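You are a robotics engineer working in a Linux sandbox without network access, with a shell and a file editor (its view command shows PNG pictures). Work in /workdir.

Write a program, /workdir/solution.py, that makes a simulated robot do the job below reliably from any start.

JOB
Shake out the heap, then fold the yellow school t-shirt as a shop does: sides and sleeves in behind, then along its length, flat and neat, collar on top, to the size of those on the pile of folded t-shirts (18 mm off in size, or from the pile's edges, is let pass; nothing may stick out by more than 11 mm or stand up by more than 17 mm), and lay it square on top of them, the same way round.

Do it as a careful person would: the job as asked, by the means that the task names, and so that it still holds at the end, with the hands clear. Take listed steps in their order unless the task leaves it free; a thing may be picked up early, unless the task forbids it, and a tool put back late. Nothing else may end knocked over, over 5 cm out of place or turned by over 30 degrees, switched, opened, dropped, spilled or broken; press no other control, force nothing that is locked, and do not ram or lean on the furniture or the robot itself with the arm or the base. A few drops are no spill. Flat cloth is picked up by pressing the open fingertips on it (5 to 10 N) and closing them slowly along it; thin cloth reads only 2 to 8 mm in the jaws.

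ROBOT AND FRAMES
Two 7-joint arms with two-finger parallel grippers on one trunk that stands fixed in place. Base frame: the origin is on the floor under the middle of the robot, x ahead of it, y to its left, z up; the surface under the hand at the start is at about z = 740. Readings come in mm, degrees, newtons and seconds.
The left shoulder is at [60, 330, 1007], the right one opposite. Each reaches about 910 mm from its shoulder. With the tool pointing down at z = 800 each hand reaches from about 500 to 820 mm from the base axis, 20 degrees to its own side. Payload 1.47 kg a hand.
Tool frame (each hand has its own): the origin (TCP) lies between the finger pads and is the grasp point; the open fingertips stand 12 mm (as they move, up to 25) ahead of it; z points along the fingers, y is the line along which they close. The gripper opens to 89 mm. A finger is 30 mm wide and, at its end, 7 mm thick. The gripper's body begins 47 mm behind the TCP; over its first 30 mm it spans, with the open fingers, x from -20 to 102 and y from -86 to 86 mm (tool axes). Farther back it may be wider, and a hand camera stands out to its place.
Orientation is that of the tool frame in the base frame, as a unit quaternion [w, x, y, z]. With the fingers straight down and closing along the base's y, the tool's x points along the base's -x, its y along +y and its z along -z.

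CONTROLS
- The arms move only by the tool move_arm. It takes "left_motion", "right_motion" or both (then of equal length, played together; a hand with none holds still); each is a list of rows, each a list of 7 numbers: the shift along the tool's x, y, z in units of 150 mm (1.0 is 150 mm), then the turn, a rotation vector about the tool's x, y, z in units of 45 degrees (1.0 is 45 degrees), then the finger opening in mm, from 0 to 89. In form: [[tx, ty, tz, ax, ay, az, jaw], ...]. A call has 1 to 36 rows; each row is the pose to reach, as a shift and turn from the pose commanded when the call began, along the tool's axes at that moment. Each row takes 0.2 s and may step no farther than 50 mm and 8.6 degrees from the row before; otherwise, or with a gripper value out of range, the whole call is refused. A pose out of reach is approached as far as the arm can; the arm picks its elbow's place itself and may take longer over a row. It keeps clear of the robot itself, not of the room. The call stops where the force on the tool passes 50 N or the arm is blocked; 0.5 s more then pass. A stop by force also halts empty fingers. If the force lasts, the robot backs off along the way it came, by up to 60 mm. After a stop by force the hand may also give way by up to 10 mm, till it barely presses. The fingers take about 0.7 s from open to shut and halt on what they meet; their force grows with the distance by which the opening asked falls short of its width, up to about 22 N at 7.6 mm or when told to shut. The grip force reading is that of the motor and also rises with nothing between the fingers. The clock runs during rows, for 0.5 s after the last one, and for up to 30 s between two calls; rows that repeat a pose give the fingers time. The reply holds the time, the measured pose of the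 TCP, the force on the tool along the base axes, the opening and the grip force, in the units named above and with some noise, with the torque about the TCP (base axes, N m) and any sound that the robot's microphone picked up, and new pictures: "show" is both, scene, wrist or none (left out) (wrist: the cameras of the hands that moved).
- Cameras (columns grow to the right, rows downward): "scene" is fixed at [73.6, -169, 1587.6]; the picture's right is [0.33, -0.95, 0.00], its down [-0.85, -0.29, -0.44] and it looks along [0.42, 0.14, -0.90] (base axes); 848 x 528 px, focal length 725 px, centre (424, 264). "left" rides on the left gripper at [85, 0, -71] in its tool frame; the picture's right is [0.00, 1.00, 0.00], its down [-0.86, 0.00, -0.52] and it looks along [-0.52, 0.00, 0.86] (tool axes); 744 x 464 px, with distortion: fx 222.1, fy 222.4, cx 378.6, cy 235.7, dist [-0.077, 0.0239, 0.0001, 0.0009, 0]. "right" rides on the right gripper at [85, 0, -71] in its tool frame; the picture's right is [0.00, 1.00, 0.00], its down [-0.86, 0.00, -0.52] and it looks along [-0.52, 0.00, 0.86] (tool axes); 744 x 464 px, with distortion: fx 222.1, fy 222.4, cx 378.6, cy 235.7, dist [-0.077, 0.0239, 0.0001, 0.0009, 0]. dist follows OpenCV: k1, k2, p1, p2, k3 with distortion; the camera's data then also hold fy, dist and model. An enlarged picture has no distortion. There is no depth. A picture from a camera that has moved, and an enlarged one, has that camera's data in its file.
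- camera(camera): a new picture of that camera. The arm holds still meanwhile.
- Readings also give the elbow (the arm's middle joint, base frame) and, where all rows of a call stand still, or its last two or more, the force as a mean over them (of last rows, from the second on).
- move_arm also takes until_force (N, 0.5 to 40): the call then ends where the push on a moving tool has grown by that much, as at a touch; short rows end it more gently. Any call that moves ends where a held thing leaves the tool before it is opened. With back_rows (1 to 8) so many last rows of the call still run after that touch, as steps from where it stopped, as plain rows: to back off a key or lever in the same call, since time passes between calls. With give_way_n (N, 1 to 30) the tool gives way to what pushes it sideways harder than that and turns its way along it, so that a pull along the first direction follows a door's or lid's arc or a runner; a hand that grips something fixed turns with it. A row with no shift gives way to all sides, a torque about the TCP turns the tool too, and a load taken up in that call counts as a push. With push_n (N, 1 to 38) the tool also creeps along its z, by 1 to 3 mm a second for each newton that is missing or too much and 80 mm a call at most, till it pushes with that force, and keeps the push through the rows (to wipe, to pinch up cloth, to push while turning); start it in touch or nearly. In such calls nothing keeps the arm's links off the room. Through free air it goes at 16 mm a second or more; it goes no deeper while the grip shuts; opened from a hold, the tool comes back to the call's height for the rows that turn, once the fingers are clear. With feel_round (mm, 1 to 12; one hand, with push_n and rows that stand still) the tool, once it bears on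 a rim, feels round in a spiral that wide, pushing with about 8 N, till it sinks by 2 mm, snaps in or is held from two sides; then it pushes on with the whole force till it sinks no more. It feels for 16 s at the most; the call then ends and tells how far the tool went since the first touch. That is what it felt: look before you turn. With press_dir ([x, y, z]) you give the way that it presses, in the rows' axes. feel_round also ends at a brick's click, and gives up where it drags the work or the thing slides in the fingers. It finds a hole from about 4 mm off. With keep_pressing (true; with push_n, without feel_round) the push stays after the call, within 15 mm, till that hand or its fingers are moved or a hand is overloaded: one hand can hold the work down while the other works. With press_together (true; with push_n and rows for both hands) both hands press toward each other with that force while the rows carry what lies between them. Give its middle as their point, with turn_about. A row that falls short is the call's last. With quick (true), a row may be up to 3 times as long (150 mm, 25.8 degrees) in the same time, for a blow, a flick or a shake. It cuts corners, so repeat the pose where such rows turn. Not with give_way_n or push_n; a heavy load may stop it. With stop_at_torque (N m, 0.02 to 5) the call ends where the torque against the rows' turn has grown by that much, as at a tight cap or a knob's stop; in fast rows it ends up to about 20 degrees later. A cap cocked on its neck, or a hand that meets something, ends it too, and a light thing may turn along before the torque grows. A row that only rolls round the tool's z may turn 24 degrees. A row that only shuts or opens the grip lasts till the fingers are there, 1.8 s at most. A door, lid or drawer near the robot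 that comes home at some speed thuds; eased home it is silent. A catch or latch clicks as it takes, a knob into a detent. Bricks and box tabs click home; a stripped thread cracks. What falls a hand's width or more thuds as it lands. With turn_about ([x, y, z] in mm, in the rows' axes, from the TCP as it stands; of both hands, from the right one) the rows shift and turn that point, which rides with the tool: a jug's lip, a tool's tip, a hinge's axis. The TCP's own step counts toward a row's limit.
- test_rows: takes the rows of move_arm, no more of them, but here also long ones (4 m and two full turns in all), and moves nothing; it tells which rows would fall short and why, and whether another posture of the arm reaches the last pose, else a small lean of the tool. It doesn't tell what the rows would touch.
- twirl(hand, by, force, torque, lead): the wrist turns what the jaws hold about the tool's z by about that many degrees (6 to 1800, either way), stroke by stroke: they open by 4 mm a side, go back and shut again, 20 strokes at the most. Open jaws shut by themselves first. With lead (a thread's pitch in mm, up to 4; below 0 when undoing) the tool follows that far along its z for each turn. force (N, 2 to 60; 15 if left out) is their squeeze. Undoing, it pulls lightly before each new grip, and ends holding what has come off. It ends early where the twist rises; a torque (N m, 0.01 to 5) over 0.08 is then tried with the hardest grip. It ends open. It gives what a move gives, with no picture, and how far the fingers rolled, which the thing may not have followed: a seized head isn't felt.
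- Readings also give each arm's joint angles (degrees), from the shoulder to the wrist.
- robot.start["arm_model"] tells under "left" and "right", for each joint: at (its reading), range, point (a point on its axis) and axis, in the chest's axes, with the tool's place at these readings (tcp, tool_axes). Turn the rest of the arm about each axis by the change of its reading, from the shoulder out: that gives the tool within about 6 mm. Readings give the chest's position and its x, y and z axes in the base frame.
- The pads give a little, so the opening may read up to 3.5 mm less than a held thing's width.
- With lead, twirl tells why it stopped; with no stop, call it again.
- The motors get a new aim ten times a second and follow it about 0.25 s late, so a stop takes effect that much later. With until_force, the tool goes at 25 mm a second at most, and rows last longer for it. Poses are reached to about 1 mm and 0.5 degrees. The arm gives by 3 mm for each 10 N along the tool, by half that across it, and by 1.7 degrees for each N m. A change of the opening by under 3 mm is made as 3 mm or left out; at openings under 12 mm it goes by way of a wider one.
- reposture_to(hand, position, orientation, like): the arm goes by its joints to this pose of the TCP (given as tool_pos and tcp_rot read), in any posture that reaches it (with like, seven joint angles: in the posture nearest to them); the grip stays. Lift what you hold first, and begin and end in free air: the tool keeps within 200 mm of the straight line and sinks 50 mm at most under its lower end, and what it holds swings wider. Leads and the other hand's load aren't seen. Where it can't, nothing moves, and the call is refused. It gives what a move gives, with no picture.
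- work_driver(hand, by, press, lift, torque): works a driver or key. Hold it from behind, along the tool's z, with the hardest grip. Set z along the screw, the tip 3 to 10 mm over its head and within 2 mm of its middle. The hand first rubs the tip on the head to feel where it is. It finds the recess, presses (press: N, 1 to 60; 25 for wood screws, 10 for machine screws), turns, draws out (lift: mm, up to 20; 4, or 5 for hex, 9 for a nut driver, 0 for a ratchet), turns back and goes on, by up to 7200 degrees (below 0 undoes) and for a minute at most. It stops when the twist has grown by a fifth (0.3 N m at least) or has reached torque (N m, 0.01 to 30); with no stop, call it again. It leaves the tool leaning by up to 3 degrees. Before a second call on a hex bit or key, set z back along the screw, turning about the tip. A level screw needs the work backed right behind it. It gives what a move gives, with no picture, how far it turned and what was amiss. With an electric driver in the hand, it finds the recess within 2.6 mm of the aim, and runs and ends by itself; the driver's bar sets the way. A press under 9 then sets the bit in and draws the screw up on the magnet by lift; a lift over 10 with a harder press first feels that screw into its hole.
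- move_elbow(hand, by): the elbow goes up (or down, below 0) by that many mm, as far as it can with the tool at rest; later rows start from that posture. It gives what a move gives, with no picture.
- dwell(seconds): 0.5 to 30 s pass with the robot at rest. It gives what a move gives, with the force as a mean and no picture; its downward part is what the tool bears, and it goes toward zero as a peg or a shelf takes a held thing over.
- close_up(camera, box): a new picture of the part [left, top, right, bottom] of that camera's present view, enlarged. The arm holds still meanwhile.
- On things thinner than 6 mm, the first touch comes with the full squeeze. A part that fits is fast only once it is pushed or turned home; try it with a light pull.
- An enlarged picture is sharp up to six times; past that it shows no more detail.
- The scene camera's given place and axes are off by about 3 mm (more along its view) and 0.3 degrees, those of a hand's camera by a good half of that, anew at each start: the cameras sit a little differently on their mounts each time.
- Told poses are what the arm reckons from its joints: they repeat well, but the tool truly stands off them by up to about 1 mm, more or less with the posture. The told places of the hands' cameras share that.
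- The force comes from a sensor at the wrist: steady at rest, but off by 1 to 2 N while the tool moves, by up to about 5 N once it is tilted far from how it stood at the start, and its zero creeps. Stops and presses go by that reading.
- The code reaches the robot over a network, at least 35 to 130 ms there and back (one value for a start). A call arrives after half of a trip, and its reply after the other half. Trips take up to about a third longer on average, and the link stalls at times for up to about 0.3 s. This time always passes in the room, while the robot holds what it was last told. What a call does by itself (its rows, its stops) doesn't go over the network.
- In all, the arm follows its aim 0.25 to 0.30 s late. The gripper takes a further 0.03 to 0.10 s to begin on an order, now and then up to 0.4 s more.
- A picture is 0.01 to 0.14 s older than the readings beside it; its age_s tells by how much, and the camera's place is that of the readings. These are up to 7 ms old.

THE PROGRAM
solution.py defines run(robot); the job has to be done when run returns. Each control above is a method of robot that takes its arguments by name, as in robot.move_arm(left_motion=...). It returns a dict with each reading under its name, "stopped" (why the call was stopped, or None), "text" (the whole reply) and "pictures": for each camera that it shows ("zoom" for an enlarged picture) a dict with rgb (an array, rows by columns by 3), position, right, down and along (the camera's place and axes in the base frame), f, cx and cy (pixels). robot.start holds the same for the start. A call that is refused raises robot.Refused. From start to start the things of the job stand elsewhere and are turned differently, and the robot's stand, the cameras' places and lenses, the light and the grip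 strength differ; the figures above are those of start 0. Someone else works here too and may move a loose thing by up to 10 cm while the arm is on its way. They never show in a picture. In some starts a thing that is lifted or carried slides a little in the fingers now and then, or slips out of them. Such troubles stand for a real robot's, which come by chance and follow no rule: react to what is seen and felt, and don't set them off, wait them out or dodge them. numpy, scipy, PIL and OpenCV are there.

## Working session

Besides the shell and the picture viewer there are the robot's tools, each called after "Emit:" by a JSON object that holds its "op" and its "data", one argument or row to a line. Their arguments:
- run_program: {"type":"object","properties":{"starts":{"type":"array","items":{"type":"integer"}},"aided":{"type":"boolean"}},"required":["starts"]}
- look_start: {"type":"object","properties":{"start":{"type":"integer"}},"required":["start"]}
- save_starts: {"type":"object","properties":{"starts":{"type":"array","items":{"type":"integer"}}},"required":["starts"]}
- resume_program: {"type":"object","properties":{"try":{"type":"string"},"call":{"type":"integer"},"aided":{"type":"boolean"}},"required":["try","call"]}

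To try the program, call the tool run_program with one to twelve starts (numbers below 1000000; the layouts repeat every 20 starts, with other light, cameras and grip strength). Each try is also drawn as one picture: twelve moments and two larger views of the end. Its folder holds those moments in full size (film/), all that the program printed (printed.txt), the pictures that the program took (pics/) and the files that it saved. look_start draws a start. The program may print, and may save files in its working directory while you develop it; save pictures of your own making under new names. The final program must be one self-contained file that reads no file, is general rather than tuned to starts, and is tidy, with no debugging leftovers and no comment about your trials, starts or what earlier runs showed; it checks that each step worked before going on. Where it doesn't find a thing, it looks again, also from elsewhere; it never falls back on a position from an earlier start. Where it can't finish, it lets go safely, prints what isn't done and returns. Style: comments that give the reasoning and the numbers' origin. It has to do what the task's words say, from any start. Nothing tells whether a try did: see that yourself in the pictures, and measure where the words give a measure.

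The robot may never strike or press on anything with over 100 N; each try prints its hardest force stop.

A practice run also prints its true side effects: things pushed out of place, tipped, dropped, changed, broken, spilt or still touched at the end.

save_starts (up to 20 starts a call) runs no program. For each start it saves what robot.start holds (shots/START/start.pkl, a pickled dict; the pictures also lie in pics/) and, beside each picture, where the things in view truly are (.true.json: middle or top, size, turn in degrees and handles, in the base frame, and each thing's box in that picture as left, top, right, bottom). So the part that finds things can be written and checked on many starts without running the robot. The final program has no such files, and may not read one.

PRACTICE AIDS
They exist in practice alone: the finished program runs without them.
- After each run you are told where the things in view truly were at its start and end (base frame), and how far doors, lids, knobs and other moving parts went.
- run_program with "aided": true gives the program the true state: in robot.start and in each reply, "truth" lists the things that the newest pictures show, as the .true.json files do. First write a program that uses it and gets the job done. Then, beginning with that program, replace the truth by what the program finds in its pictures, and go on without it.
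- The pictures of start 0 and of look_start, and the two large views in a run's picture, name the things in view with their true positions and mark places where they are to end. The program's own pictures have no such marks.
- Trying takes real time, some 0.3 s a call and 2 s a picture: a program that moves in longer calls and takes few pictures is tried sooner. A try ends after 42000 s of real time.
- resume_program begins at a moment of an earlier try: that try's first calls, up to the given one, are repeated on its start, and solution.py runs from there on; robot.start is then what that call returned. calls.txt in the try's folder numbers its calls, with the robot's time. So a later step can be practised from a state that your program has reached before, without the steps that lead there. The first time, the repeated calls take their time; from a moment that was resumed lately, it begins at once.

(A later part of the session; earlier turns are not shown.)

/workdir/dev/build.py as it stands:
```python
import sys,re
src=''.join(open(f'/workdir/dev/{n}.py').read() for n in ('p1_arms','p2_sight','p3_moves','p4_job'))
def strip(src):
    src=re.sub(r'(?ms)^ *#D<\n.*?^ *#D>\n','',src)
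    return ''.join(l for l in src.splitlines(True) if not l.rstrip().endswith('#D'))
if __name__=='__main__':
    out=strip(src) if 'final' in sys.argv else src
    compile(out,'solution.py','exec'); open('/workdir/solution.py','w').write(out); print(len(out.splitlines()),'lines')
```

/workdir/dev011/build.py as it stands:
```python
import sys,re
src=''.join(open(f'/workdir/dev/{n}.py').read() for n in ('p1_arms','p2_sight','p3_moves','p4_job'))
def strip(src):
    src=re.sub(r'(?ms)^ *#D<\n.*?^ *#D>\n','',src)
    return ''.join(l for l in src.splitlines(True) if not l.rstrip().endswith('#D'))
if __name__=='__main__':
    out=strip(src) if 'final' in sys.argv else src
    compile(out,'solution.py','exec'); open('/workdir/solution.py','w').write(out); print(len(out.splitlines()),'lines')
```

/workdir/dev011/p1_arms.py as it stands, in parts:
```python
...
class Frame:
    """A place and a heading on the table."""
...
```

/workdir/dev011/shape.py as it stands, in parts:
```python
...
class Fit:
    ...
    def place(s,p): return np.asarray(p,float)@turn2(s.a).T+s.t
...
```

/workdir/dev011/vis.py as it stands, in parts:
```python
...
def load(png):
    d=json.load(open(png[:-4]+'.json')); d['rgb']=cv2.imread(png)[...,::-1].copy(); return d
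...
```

```bash
cd /workdir; ls runs/012_start48 | head -80; cat runs/012_start48/log.txt | cut -c1-260 | grep -v '^      ' | head -150
```

```text
calls.txt
film
film.png
log.txt
pics
printed.txt
solution.py
z_004_pile_right.json
z_004_pile_right.png
z_006_look_left.json
z_006_look_left.png
z_007_look_right.json
z_007_look_right.png
z_010_tail_right.json
z_010_tail_right.png
z_018_look_left.json
z_018_look_left.png
z_019_look_right.json
z_019_look_right.png
z_023_look_left.json
z_023_look_left.png
z_024_look_right.json
z_024_look_right.png
z_028_look_left.json
z_028_look_left.png
z_029_look_right.json
z_029_look_right.png
z_033_look_left.json
z_033_look_left.png
z_034_look_right.json
z_034_look_right.png
z_038_look_left.json
z_038_look_left.png
z_039_look_right.json
z_039_look_right.png
z_043_look_left.json
z_043_look_left.png
z_044_look_right.json
z_044_look_right.png
z_050_look_left.json
z_050_look_left.png
z_051_look_right.json
z_051_look_right.png
z_054_hemfold_left.json
z_054_hemfold_left.png
z_057_hemfold_right.json
z_057_hemfold_right.png
z_059_hems_left.json
z_059_hems_left.png
z_060_hems_right.json
z_060_hems_right.png
z_063_sleevefold_left.json
z_063_sleevefold_left.png
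z_066_sleevefold_right.json
z_066_sleevefold_right.png
z_068_sleeves_left.json
z_068_sleeves_left.png
z_069_sleeves_right.json
z_069_sleeves_right.png
z_073_length_left.json
z_073_length_left.png
z_074_length_right.json
z_074_length_right.png
z_076_folded_right.json
z_076_folded_right.png
z_078_pile_right.json
z_078_pile_right.png
z_081_arrived_right.json
z_081_arrived_right.png
z_083_placed_right.json
z_083_placed_right.png
z_085_stereo_right.json
z_085_stereo_right.png
z_089_placed_right.json
z_089_placed_right.png
z_091_stereo_right.json
z_091_stereo_right.png
z_095_placed_right.json
z_095_placed_right.png
z_097_stereo_right.json
VAR {'bow': 0.48, 'sleeve': 155, 'hemdn': 400}
  #1 reposture t 5.4
  #2 reposture t 10.7
  #3 rows 2 t 12.5 dt 1.8 real 10 gap 528 
SNAP pile n 4 own [[388.0, 10.0, 742.0], [418.0, -35.0, 742.0], [410.0, -168.0, 741.0], [337.0, -44.0, 745.0]] neck [393.0, -92.0, 798.0] open 0.2 top 859.0 mid [400.0, -58.0, 777.0]
BLUE [455.0, -431.0, 771.0] 21.0
BOX [451.7, -434.3] 19.7 size [225.3, 202.1] out lo [3.4, 3.3] out hi [5.2, 3.7]
PILE neck [0.031, 0.005]
BOX [451.7, -434.3] 19.7 size [225.3, 202.1] out lo [3.4, 3.3] out hi [5.2, 3.7]
  #5 rows 2 t 14.8 dt 2.3 real 10 gap 472 
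SNAP look n 6 own [[388.0, 10.0, 742.0], [418.0, -35.0, 742.0], [410.0, -168.0, 741.0], [337.0, -44.0, 745.0]] neck [393.0, -92.0, 798.0] open 0.2 top 859.0 mid [400.0, -58.0, 777.0]
FIT {'top': (0.35, -25), 'body': (0.24, -25)} None []
PINCH tip [('left', [424.0, -162.0], 269)]
  #8 rows 16 t 20.2 dt 5.4 real 287 gap 247 
  #9 rows 26 t 27.8 dt 7.6 real 424 gap 215 
SNAP tail n 10 own [[466.0, 71.0, 749.0], [399.0, 248.0, 749.0], [420.0, 476.0, 807.0], [481.0, 136.0, 750.0]] neck [365.0, 325.0, 743.0] open 0.3 top 831.0 mid [431.0, 294.0, 761.0]
PINCH tail [('right', [463.0, 90.0], -274)]
  #11 rows 14 t 32.9 dt 5.1 real 264 gap 265 
  #12 rows 5 t 35.3 dt 2.4 real 127 gap 276 
  #13 rows 22 t 37.7 dt 2.4 real 122 gap 304 stopped in row 8 (right hand): the force on the tool changed by as much as was asked; the commanded pose now lies on the row's line, as far along as the tool got
stretched to 460.2
  #14 rows 18 t 42.3 dt 4.6 real 234 gap 336 
  #15 rows 4 t 44.5 dt 2.2 real 56 gap 350 
  #16 reposture t 45.4
  #17 reposture t 47.0
SNAP look n 18 own [[339.0, -182.0, 765.0], [479.0, 39.0, 741.0], [308.0, 314.0, 745.0], [666.0, -19.0, 750.0]] neck [561.0, 245.0, 742.0] open 0.7 top 777.0 mid [435.0, 99.0, 746.0]
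FIT {'top': (1.0, -134), 'body': (0.37, -141)} None ['shake']
PINCH shoulders [('left', [354.0, 302.0], 316), ('right', [630.0, 45.0], -224)]
  #20 rows 15 t 51.6 dt 4.6 real 136 gap 246 
  #21 rows 28 t 57.9 dt 6.3 real 268 gap 236 
  #22 rows 8 t 61.2 dt 3.3 real 104 gap 275 
SNAP look n 23 own [[252.0, -56.0, 747.0], [328.0, 282.0, 747.0], [683.0, 313.0, 741.0], [620.0, -189.0, 752.0]] neck [659.0, 72.0, 743.0] open 0.8 top 781.0 mid [529.0, 81.0, 746.0]
FIT {'top': (0.28, 164), 'body': (0.74, 171)} (338, 6, 168) ['shake', 'top']
PINCH hem [('left', [354.0, 246.0], 258), ('right', [292.0, -40.0], -282)]
  #25 rows 14 t 65.3 dt 4.1 real 121 gap 183 
  #26 rows 28 t 72.5 dt 7.2 real 303 gap 183 
  #27 rows 8 t 75.2 dt 2.7 real 103 gap 191 
SNAP look n 28 own [[729.0, -95.0, 763.0], [744.0, 241.0, 754.0], [373.0, 346.0, 750.0], [367.0, -174.0, 748.0]] neck [274.0, 88.0, 742.0] open 1.0 top 763.0 mid [492.0, 81.0, 743.0]
FIT {'top': (1.0, -1), 'body': (1.0, -3)} (316, 4, 0) ['shake', 'top', 'hem']
FLAT length 488.8 span -263.4 262.8 outside 9048.0 mid [493.5, 79.9]
PINCH shoulders [('left', [358.0, 281.0], 269), ('right', [352.0, -105.0], -271)]
  #30 rows 14 t 79.3 dt 4.1 real 93 gap 276 
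  #31 rows 28 t 85.6 dt 6.3 real 198 gap 276 
  #32 rows 8 t 88.2 dt 2.6 real 60 gap 284 
SNAP look n 33 own [[774.0, -119.0, 746.0], [773.0, 231.0, 752.0], [397.0, 330.0, 752.0], [396.0, -196.0, 747.0]] neck [308.0, 66.0, 742.0] open 1.0 top 757.0 mid [519.0, 64.0, 743.0]
FIT {'top': (0.93, 1), 'body': (1.0, -2)} (340, 7, 0) ['shake', 'top', 'hem', 'top']
FACE badge 4148.0 neck 0.0
PINCH hem [('left', [732.0, 199.0], 270), ('right', [734.0, -91.0], -270)]
  #35 rows 14 t 92.7 dt 4.5 real 113 gap 181 
  #36 rows 30 t 100.2 dt 7.5 real 282 gap 180 
  #37 rows 8 t 102.7 dt 2.5 real 108 gap 188 
SNAP look n 38 own [[278.0, -90.0, 761.0], [299.0, 237.0, 766.0], [648.0, 347.0, 741.0], [651.0, -175.0, 751.0]] neck [749.0, 85.0, 744.0] open 1.0 top 766.0 mid [528.0, 81.0, 743.0]
FIT {'top': (1.0, -180), 'body': (1.0, -179)} (302, 2, 180) ['shake', 'top', 'hem', 'top', 'hem']
FLAT length 488.7 span -266.1 264.0 outside 9008.0 mid [524.9, 80.2]
PINCH shoulders [('left', [660.0, 276.0], 270), ('right', [664.0, -111.0], -270)]
  #40 rows 14 t 106.9 dt 4.2 real 120 gap 277 
  #41 rows 28 t 114.0 dt 7.1 real 310 gap 277 
  #42 rows 8 t 117.2 dt 3.2 real 62 gap 285 
SNAP look n 43 own [[242.0, -112.0, 751.0], [243.0, 243.0, 750.0], [622.0, 335.0, 744.0], [625.0, -193.0, 749.0]] neck [711.0, 72.0, 742.0] open 1.0 top 760.0 mid [498.0, 69.0, 743.0]
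FIT {'top': (0.82, -179), 'body': (1.0, -180)} (345, 6, -180) ['shake', 'top', 'hem', 'top', 'hem', 'top']
FACE badge 0.0 neck 0.0
PINCH hem [('left', [281.0, 214.0], 270), ('right', [279.0, -84.0], -270)]
  #45 rows 14 t 121.2 dt 4.0 real 68 gap 188 stopped in row 13 (left hand): the force on the tool passed its limit at 89 N (the readings are from after the stop); the commanded pose is now the measured one
SETBACK a move was cut short
  #46 rows 6 t 123.8 dt 2.6 real 46 gap 185 
  #47 rows 3 t 125.8 dt 2.0 real 7 gap 281 
  #48 reposture t 127.5
  #49 reposture t 129.2
SNAP look n 50 own [[252.0, -105.0, 745.0], [248.0, 244.0, 743.0], [622.0, 335.0, 744.0], [625.0, -193.0, 749.0]] neck [711.0, 72.0, 742.0] open 1.0 top 760.0 mid [499.0, 69.0, 743.0]
FIT {'top': (0.82, -179), 'body': (1.0, -180)} (346, 8, -178) ['shake', 'top', 'hem', 'top', 'hem', 'top', 'hem']
FLAT length 473.9 span -265.8 266.3 outside 6056.0 mid [486.2, 67.4]
FACE badge 0.0 neck 0.0
PINCH hemfold [('left', [319.0, 214.0], 180)]
  #52 rows 16 t 133.7 dt 4.5 real 62 gap 463 
  #53 rows 5 t 135.3 dt 1.6 real 47 gap 381 
SNAP hemfold n 54 own [[246.0, -102.0, 745.0], [272.0, 158.0, 765.0], [579.0, 324.0, 746.0], [622.0, -193.0, 749.0]] neck [712.0, 72.0, 742.0] open 0.9 top 767.0 mid [494.0, 62.0, 744.0]
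PINCH hemfold [('right', [321.0, -84.0], -180)]
  #55 rows 21 t 140.4 dt 5.1 real 95 gap 320 
  #56 rows 5 t 142.1 dt 1.7 real 44 gap 293 
SNAP hemfold n 57 own [[264.0, 25.0, 762.0], [259.0, 92.0, 754.0], [579.0, 324.0, 746.0], [572.0, -184.0, 749.0]] neck [707.0, 68.0, 742.0] open 0.8 top 770.0 mid [487.0, 69.0, 745.0]
  #58 rows 10 t 145.0 dt 2.9 real 62 gap 252 
SNAP hems n 59 own [[264.0, 38.0, 747.0], [259.0, 92.0, 754.0], [579.0, 324.0, 746.0], [573.0, -185.0, 748.0]] neck [707.0, 68.0, 742.0] open 0.8 top 773.0 mid [488.0, 69.0, 745.0]
PINCH sleevefold [('left', [563.0, 291.0], 180)]
  #61 rows 16 t 149.1 dt 4.1 real 75 gap 485 
  #62 rows 7 t 151.8 dt 2.7 real 81 gap 297 
SNAP sleevefold n 63 own [[264.0, 38.0, 747.0], [260.0, 91.0, 755.0], [580.0, 55.0, 760.0], [573.0, -185.0, 748.0]] neck [708.0, 66.0, 742.0] open 0.7 top 773.0 mid [488.0, 50.0, 746.0]
PINCH sleevefold [('right', [566.0, -157.0], -180)]
  #64 rows 21 t 157.8 dt 6.0 real 127 gap 229 
  #65 rows 7 t 160.6 dt 2.8 real 65 gap 299 
SNAP sleevefold n 66 own [[264.0, 39.0, 748.0], [260.0, 91.0, 755.0], [579.0, 38.0, 752.0], [572.0, 83.0, 761.0]] neck [708.0, 65.0, 742.0] open 0.6 top 778.0 mid [488.0, 69.0, 747.0]
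  #67 rows 10 t 163.4 dt 2.8 real 51 gap 232 
SNAP sleeves n 68 own [[264.0, 39.0, 748.0], [260.0, 91.0, 755.0], [579.0, 39.0, 751.0], [568.0, 113.0, 759.0]] neck [708.0, 65.0, 742.0] open 0.6 top 777.0 mid [488.0, 70.0, 747.0]
BOX [473.6, 70.1] -179.4 size [465.2, 211.8] out lo [15.3, 11.2] out hi [2.9, 8.7]
WIDTHS [(99, 101), (106, 104), (112, 104), (116, 104), (119, 107), (115, 113), (109, 105), (106, 104), (96, 100)]
PINCH length [('left', [664.0, 148.0], 271), ('right', [665.0, -10.0], -269)]
  #70 rows 14 t 167.6 dt 4.2 real 81 gap 48 
EMPTY ['right']
  #71 rows 12 t 170.6 dt 3.0 real 106 gap 49 
  #72 rows 8 t 172.8 dt 2.2 real 85 gap 49 
SNAP length n 73 own [[270.0, 36.0, 757.0], [262.0, 92.0, 756.0], [363.0, 34.0, 749.0], [370.0, 86.0, 744.0]] neck [328.0, 70.0, 775.0] open 0.3 top 780.0 mid [370.0, 66.0, 752.0]
  #75 rows 9 t 176.8 dt 4.0 real 130 gap 49 
SNAP folded n 76 own [[269.0, 36.0, 756.0], [262.0, 92.0, 755.0], [363.0, 34.0, 749.0], [370.0, 86.0, 745.0]] neck [296.0, 72.0, 777.0] open 0.3 top 788.0 mid [368.0, 66.0, 752.0]
BOX [356.1, 65.6] 174.7 size [225.7, 222.1] out lo [14.7, 22.0] out hi [5.2, 5.3]
  #77 rows 4 t 179.2 dt 2.4 real 8 gap 355 
SNAP pile n 78 own [[269.0, 36.0, 756.0], [262.0, 92.0, 755.0], [363.0, 34.0, 749.0], [370.0, 86.0, 745.0]] neck [296.0, 72.0, 777.0] open 0.3 top 788.0 mid [368.0, 66.0, 752.0]
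BOX [451.9, -434.2] 19.6 size [225.2, 201.8] out lo [3.5, 3.2] out hi [5.3, 4.4]
PILE neck [0.031, 0.005]
BOX [451.9, -434.2] 19.6 size [225.2, 201.8] out lo [3.5, 3.2] out hi [5.3, 4.4]
own [-70.1, -105.0]
TOW 180 320 800 steer 62 stretch 0 strike 0 over 0 run 851
PINCH tow [('right', [436.0, 164.0], -50)]
  #79 rows 21 t 185.3 dt 6.1 real 154 gap 200 
  #80 rows 33 t 192.5 dt 7.2 real 269 gap 238 
SNAP arrived n 81 own [[501.0, -336.0, 797.0], [538.0, -384.0, 791.0], [422.0, -388.0, 791.0], [440.0, -433.0, 786.0]] neck [531.0, -355.0, 790.0] open 0.3 top 812.0 mid [432.0, -418.0, 790.0]
  #82 rows 8 t 196.1 dt 3.6 real 51 gap 528 
SNAP placed n 83 own [[501.0, -335.0, 797.0], [538.0, -384.0, 791.0], [422.0, -388.0, 791.0], [440.0, -432.0, 786.0]] neck [531.0, -355.0, 790.0] open 0.3 top 812.0 mid [432.0, -417.0, 790.0]
BOX [440.6, -412.8] 32.1 size [230.4, 218.8] out lo [2.1, 8.2] out hi [7.1, 13.8]
FOLLOW [0.0, 0.0] 0.0 showing 2640.0
RESULT off [-6.4, 22.0] turn 12.5 size [230.4, 218.8] bulge 13.8 error 49.5
  #84 rows 1 t 197.2 dt 1.1 real 3 gap 528 
SNAP stereo n 85 own [[501.0, -335.0, 797.0], [538.0, -384.0, 791.0], [422.0, -388.0, 791.0], [440.0, -432.0, 786.0]] neck [531.0, -355.0, 790.0] open 0.3 top 812.0 mid [432.0, -417.0, 790.0]
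NUDGE [79.7, 1.2] pull [1.7, -40.1] residual 7.5
PINCH nudge [('right', [508.0, -369.0], -238)]
  #86 rows 13 t 201.4 dt 4.2 real 115 gap 528 
  #87 rows 4 t 202.8 dt 1.4 real 56 gap 528 
  #88 rows 7 t 205.8 dt 3.0 real 65 gap 528 
SNAP placed n 89 own [[521.0, -361.0, 800.0], [559.0, -410.0, 798.0], [437.0, -394.0, 791.0], [447.0, -437.0, 787.0]] neck [559.0, -380.0, 796.0] open 0.3 top 813.0 mid [443.0, -423.0, 792.0]
BOX [450.7, -420.6] 24.3 size [228.6, 214.7] out lo [3.8, 11.1] out hi [12.1, 19.9]
FOLLOW [0.0, 0.0] 0.0 showing 664.0
RESULT off [0.5, 11.2] turn 4.7 size [228.6, 214.7] bulge 19.9 error 20.9
  #90 rows 1 t 207.2 dt 1.4 real 5 gap 528 
SNAP stereo n 91 own [[521.0, -361.0, 800.0], [559.0, -410.0, 798.0], [437.0, -394.0, 791.0], [447.0, -437.0, 787.0]] neck [559.0, -380.0, 796.0] open 0.3 top 813.0 mid [443.0, -423.0, 792.0]
NUDGE [78.6, -3.3] pull [0.0, -16.4] residual 5.5
PINCH nudge [('right', [524.0, -391.0], -246)]
  #92 rows 13 t 210.5 dt 3.3 real 73 gap 528 
  #93 rows 2 t 211.5 dt 1.0 real 34 gap 528 
  #94 rows 7 t 214.0 dt 2.5 real 80 gap 528 
SNAP placed n 95 own [[533.0, -369.0, 797.0], [565.0, -424.0, 801.0], [447.0, -397.0, 791.0], [453.0, -440.0, 789.0]] neck [569.0, -388.0, 797.0] open 0.3 top 814.0 mid [450.0, -426.0, 793.0]
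BOX [457.9, -423.3] 20.5 size [229.8, 218.4] out lo [4.4, 9.7] out hi [13.1, 18.9]
FOLLOW [0.0, 0.0] 0.0 showing 0.0
RESULT off [6.3, 6.3] turn 0.9 size [229.8, 218.4] bulge 18.9 error 8.0
  #96 rows 1 t 215.1 dt 1.1 real 4 gap 528 
SNAP stereo n 97 own [[533.0, -369.0, 797.0], [565.0, -424.0, 801.0], [447.0, -397.0, 791.0], [453.0, -440.0, 789.0]] neck [569.0, -388.0, 797.0] open 0.3 top 814.0 mid [450.0, -426.0, 793.0]
```

```bash
cd /workdir; python dev/v.py 12 48,51,55,57 'hems|sleeves|folded' 3 1.6 && cp view/o.png view/a.png; cat dev/sheet.py; cat dev/stereo.py | head -60
```

```text
import sys,glob; sys.path.insert(0,'/workdir/dev')
from vis import *
def sheet(files,out='view/o.png',w=400,cols=4,orth=False,box=(180,920,-420,500)):
    ims=[]
    for f in files:
        p=load(f)
        im=ortho(p,742,*box,s=(box[3]-box[2])/w) if orth else cv2.resize(p['rgb'],(w,int(w*.623)),interpolation=cv2.INTER_AREA)
        im=np.ascontiguousarray(im); t=f.split('/'); cv2.putText(im,t[1][-7:]+' '+t[-1][:-4],(2,12),0,.42,(255,80,255),1); ims.append(im)
    ims=[i[:ims[0].shape[0],:ims[0].shape[1]] for i in ims]
    while len(ims)%cols: ims.append(ims[0]*0)
    save(out,np.vstack([np.hstack(ims[i:i+cols]) for i in range(0,len(ims),cols)]))
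import re,os
def snaps(run):
    out={}
    for l in open(run+'/log.txt'):
        m=re.match(r'SNAP (.*) n (\d+) own (.*) neck (.*) open (.*) top',l)
        if m: out[m[1]]=dict(n=int(m[2]),own=eval(m[3]),neck=eval(m[4]),open=m[5])
    return out
def fused(files,w=380,box=(180,860,-300,440),pts=None,label=''):
    s=(box[3]-box[2])/w; ims=[ortho(load(f),744,*box,s=s) for f in files]
    sc=[cv2.blur((np.minimum(i[...,0],i[...,1]).astype('f4')-i[...,2]>40).astype('f4'),(1,1))+.1*(i.max(2)>60) for i in ims]
    tot=[(x>.5).sum() for x in sc]; im=ims[int(np.argmax(tot))].copy()
    for k,p in enumerate(pts or []):
        c=(int((box[3]-p[1])/s),int((box[1]-p[0])/s)); cv2.circle(im,c,2,(255,0,0),-1); cv2.putText(im,'0123n'[k],(c[0]+3,c[1]),0,.45,(255,0,0),1)
    cv2.putText(im,label,(2,12),0,.45,(255,255,255),1); return im
def tile(ims,cols,out='view/o.png'):
    h=max(i.shape[0] for i in ims); w=max(i.shape[1] for i in ims)
    ims=[np.pad(i,((0,h-i.shape[0]),(0,w-i.shape[1]),(0,0))) for i in ims]
    while len(ims)%cols: ims.append(ims[0]*0)
    save(out,np.vstack([np.hstack(ims[i:i+cols]) for i in range(0,len(ims),cols)]))
def runs(n): return sorted(glob.glob(f'runs/{n:03d}_start*'),key=lambda r:int(re.search(r'start(\d+)',r)[1]))
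import sys; sys.path.insert(0,'/workdir/dev')
from sheet import *
def height_map(pics,box,zs,s=1.5,win=9):
    """plane sweep; returns height, score, mask"""
    C=[];M=[]
    for z in zs:
        ims=[ortho(p,z,*box,s=s).astype('f4') for p in pics]
        yel=[((np.minimum(i[...,0],i[...,1])-i[...,2])/(np.maximum(i[...,0],i[...,1])+12)>.3) for i in ims]
        g=[np.log(i[...,:2].mean(2)+10) for i in ims]
        g=[cv2.GaussianBlur(x,(0,0),1.2)-cv2.GaussianBlur(x,(0,0),5) for x in g]
        B=lambda x:cv2.GaussianBlur(x,(0,0),win/s)
        c=0;n=0
        for i in range(len(g)):
            for j in range(i):
                a=g[i]/np.sqrt(cv2.GaussianBlur(g[i]**2,(0,0),4)+1e-5); b=g[j]/np.sqrt(cv2.GaussianBlur(g[j]**2,(0,0),4)+1e-5)
                c=c+B(a*b)/np.sqrt(B(a*a)*B(b*b)+1e-9); n+=1
        C.append(c/n); M.append(np.all(yel,0))
    C=cv2.GaussianBlur(np.array(C).reshape(len(zs),-1),(1,5),1).reshape(len(zs),*C[0].shape); k=C.argmax(0)
    return np.array(zs)[k],C.max(0),np.take_along_axis(np.array(M),k[None],0)[0]
def show(H,S,M,lo,hi,thr=.3):
    im=cv2.applyColorMap(np.clip((H-lo)/(hi-lo)*255,0,255).astype('u1'),cv2.COLORMAP_JET)[...,::-1].copy(); im[(S<thr)]//=4
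    for r in range(20,H.shape[0],28):
        for c in range(10,H.shape[1],28):
            if S[r,c]>thr and M[r,c]: cv2.putText(im,'%d'%(H[r,c]-lo),(c-8,r+4),0,.35,(0,0,0))
    return im
```

View /workdir/view/a.png

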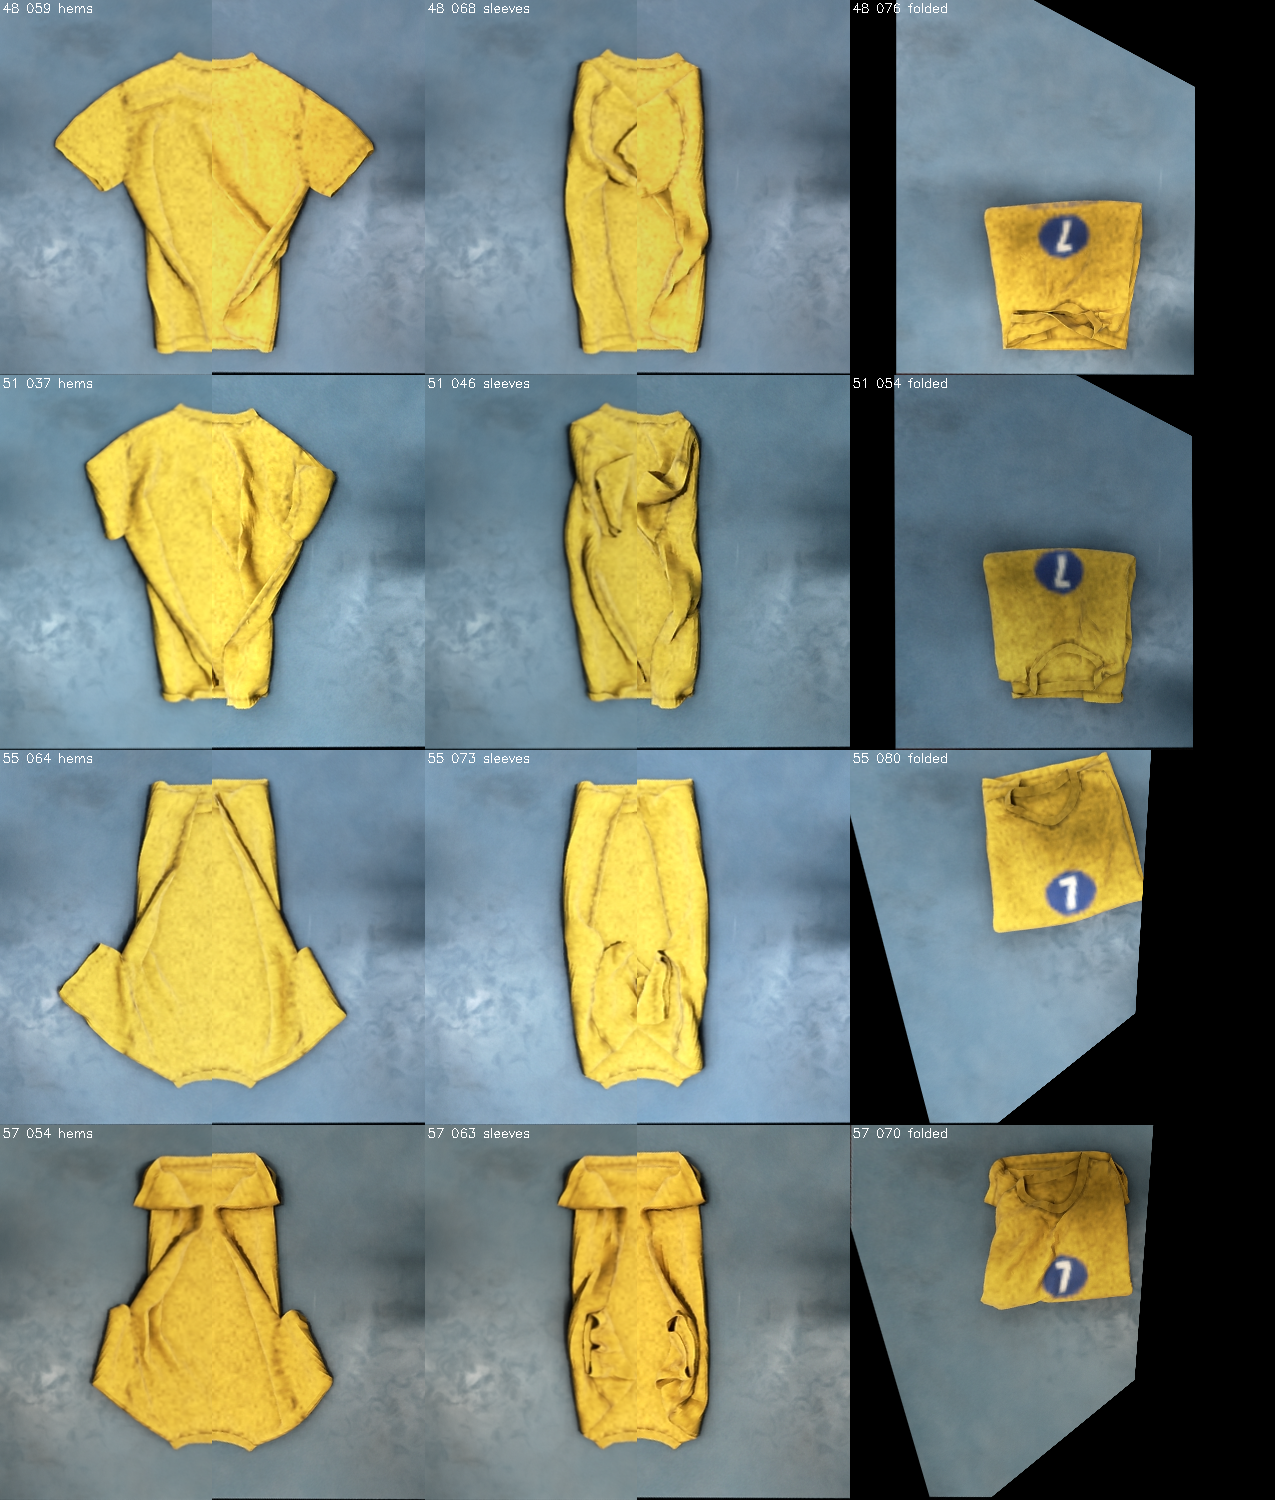

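View /workdir/runs/012_start57/film.png

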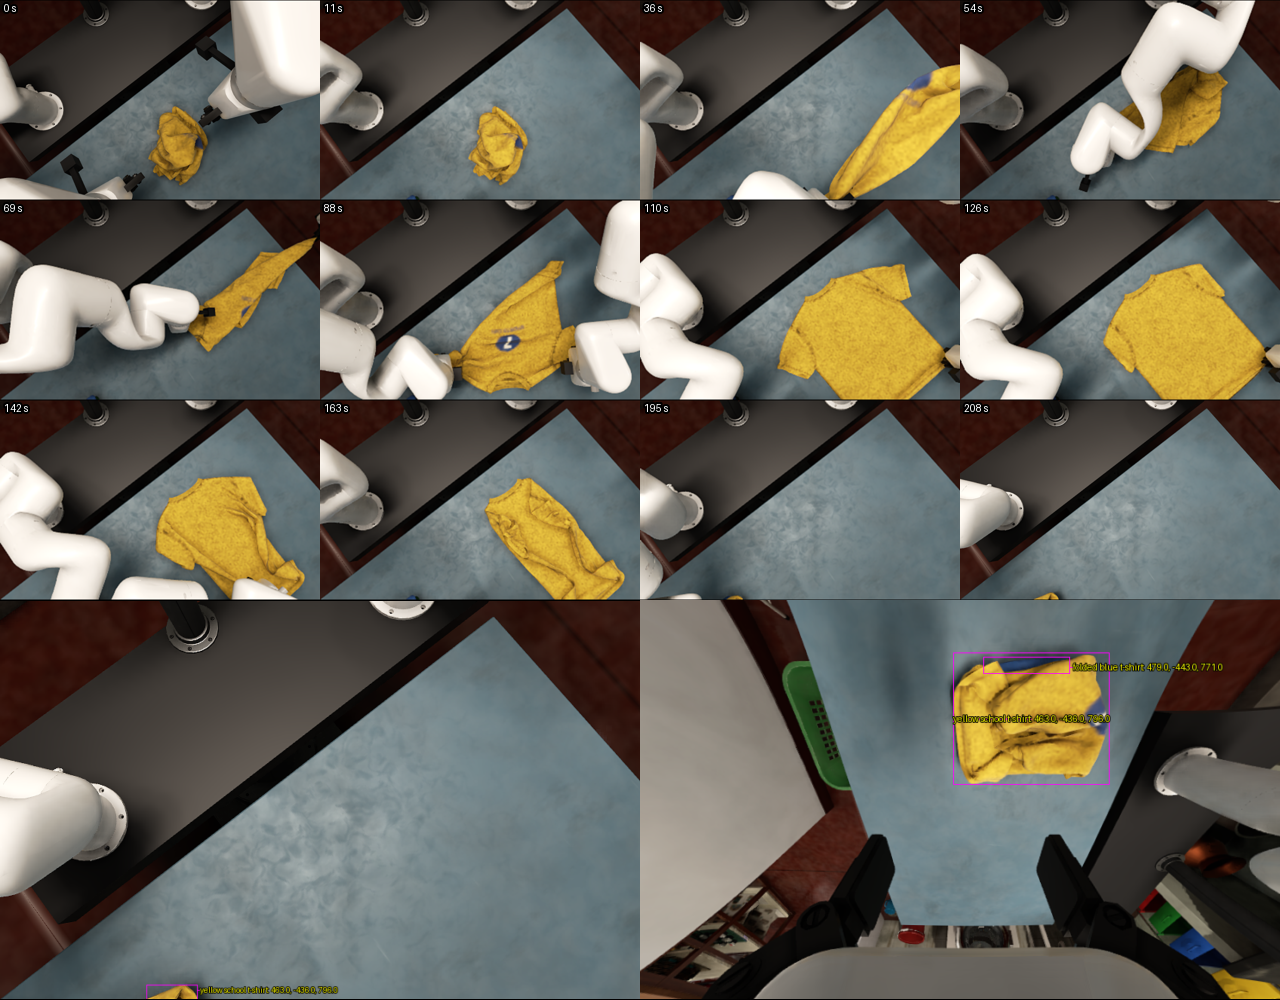

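```bash
cd /workdir; cat > /tmp/a.py <<'E'
import sys,json,glob; sys.path.insert(0,'dev')
import build, numpy as np
g={}; exec(build.src,g); Frame=g['Frame']
for s in range(20):
    T=sum((json.load(open(x))['things'] for x in glob.glob(f'/workdir/shots/{s}/**/*.true.json',recursive=True)),[]); B=[t for t in T if 'blue' in t['name']][0]
    P=Frame(B['centre'][:2],B['yaw']+90)
    out=[]
    for own in ((-95,85),(90,85),(-95,-85),(90,-85)):
        xy=P.place(own); h='left' if own[1]>0 else 'right'
        q=g['tips_at'](h,xy,45,270,0); out.append((xy.round().astype(int).tolist(),round(g['norm'](xy-g['SHOULDER'][h][:2])),round(g['norm'](q[4:6]))))
    print(s,B['centre'][:2],round(g['wrap'](B['yaw']+90)),*out)
print({t['name'] for t in T}); print([t for t in T if 'yellow' in t['name']][0]); print(B)
E
python /tmp/a.py; tail -c 1500 runs/012_start48/printed.txt; cat runs/012_start48/calls.txt | tail -5
```

```text
0 [505.0, -482.0] 33 ([379, -462], 854, 36) ([534, -362], 839, 30) ([472, -605], 495, 0) ([627, -504], 593, 0)
1 [400.0, -466.0] 19 ([283, -417], 779, 16) ([457, -356], 793, 18) ([338, -577], 372, 0) ([513, -517], 490, 0)
2 [401.0, -440.0] -5 ([314, -347], 723, 4) ([498, -363], 820, 26) ([299, -516], 303, 0) ([483, -533], 469, 0)
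3 [472.0, -432.0] 3 ([373, -352], 750, 10) ([557, -342], 836, 30) ([382, -522], 374, 0) ([566, -512], 538, 0)
4 [375.0, -449.0] 15 ([261, -391], 749, 8) ([440, -344], 773, 14) ([305, -556], 333, 0) ([484, -508], 460, 0)
5 [394.0, -408.0] 12 ([283, -345], 711, 0) ([464, -306], 754, 10) ([319, -511], 316, 0) ([500, -472], 462, 0)
6 [515.0, -426.0] 28 ([391, -396], 798, 20) ([555, -309], 808, 22) ([471, -546], 464, 0) ([634, -459], 589, 0)
7 [515.0, -463.0] 8 ([409, -392], 802, 20) ([592, -366], 876, 46) ([433, -560], 438, 0) ([616, -535], 592, 0)
8 [455.0, -431.0] 21 ([336, -386], 767, 12) ([509, -319], 789, 18) ([397, -544], 399, 0) ([569, -478], 531, 0)
9 [431.0, -466.0] -23 ([377, -351], 751, 10) ([547, -423], 897, 90) ([310, -507], 307, 0) ([481, -579], 489, 0)
10 [409.0, -531.0] -11 ([332, -429], 807, 22) ([514, -465], 915, 90) ([300, -596], 358, 0) ([481, -632], 518, 0)
11 [419.0, -447.0] 7 ([314, -374], 749, 8) ([498, -352], 810, 24) ([335, -543], 348, 0) ([519, -520], 497, 0)
12 [412.0, -448.0] 13 ([300, -387], 756, 10) ([481, -345], 795, 20) ([339, -552], 356, 0) ([519, -511], 493, 0)
13 [423.0, -424.0] 32 ([297, -402], 770, 14) ([454, -304], 747, 8) ([387, -546], 393, 0) ([544, -448], 499, 0)
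14 [501.0, -429.0] 22 ([381, -386], 784, 16) ([553, -316], 813, 24) ([445, -543], 440, 0) ([616, -474], 575, 0)
15 [422.0, -434.0] -4 ([333, -343], 726, 4) ([518, -355], 824, 26) ([321, -512], 319, 0) ([506, -525], 487, 0)
16 [451.0, -461.0] -26 ([403, -343], 755, 10) ([569, -424], 910, 90) ([328, -496], 315, 0) ([495, -577], 500, 0)
17 [485.0, -431.0] 7 ([380, -358], 759, 10) ([564, -336], 835, 30) ([401, -527], 394, 0) ([585, -504], 553, 0)
18 [370.0, -532.0] 0 ([275, -447], 806, 22) ([460, -447], 874, 44) ([275, -617], 359, 0) ([460, -617], 492, 0)
19 [423.0, -438.0] -17 ([357, -329], 723, 4) ([534, -383], 856, 36) ([307, -492], 295, 0) ([484, -546], 476, 0)
{'yellow school t-shirt', 'folded blue t-shirt', 'folded green t-shirt'}
{'name': 'yellow school t-shirt', 'centre': [420.0, -82.0, 777.0], 'corners': [[399.0, 42.0, 750.0], [313.0, -84.0, 743.0], [440.0, -181.0, 754.0], [518.0, -81.0, 806.0]], 'top_z': 859.0, 'own_corners': [[432.0, -150.0, 742.0], [402.0, -105.0, 742.0], [410.0, 28.0, 741.0], [483.0, -96.0, 745.0]], 'lies_open': 0.16, 'neck': [427.0, -48.0, 798.0], 'box': [392, 194, 568, 358]}
{'name': 'folded blue t-shirt', 'centre': [423.0, -438.0, 771.0], 'size': [215.0, 244.0, 21.0], 'yaw': -107.0, 'tilt': 0, 'foot_top_z': [761.0, 781.0], 'box': [654, 291, 848, 528]}
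Opening the shirt: a move was cut short
off [-6. 22.] turn 12 size [230. 219.] bulge 14
off [ 1. 11.] turn 5 size [229. 215.] bulge 20
off [6. 6.] turn 1 size [230. 218.] bulge 19
93 211.5 s move_arm
94 214.0 s move_arm
95 214.0 s close_up
96 215.1 s move_arm
97 215.2 s close_up
```

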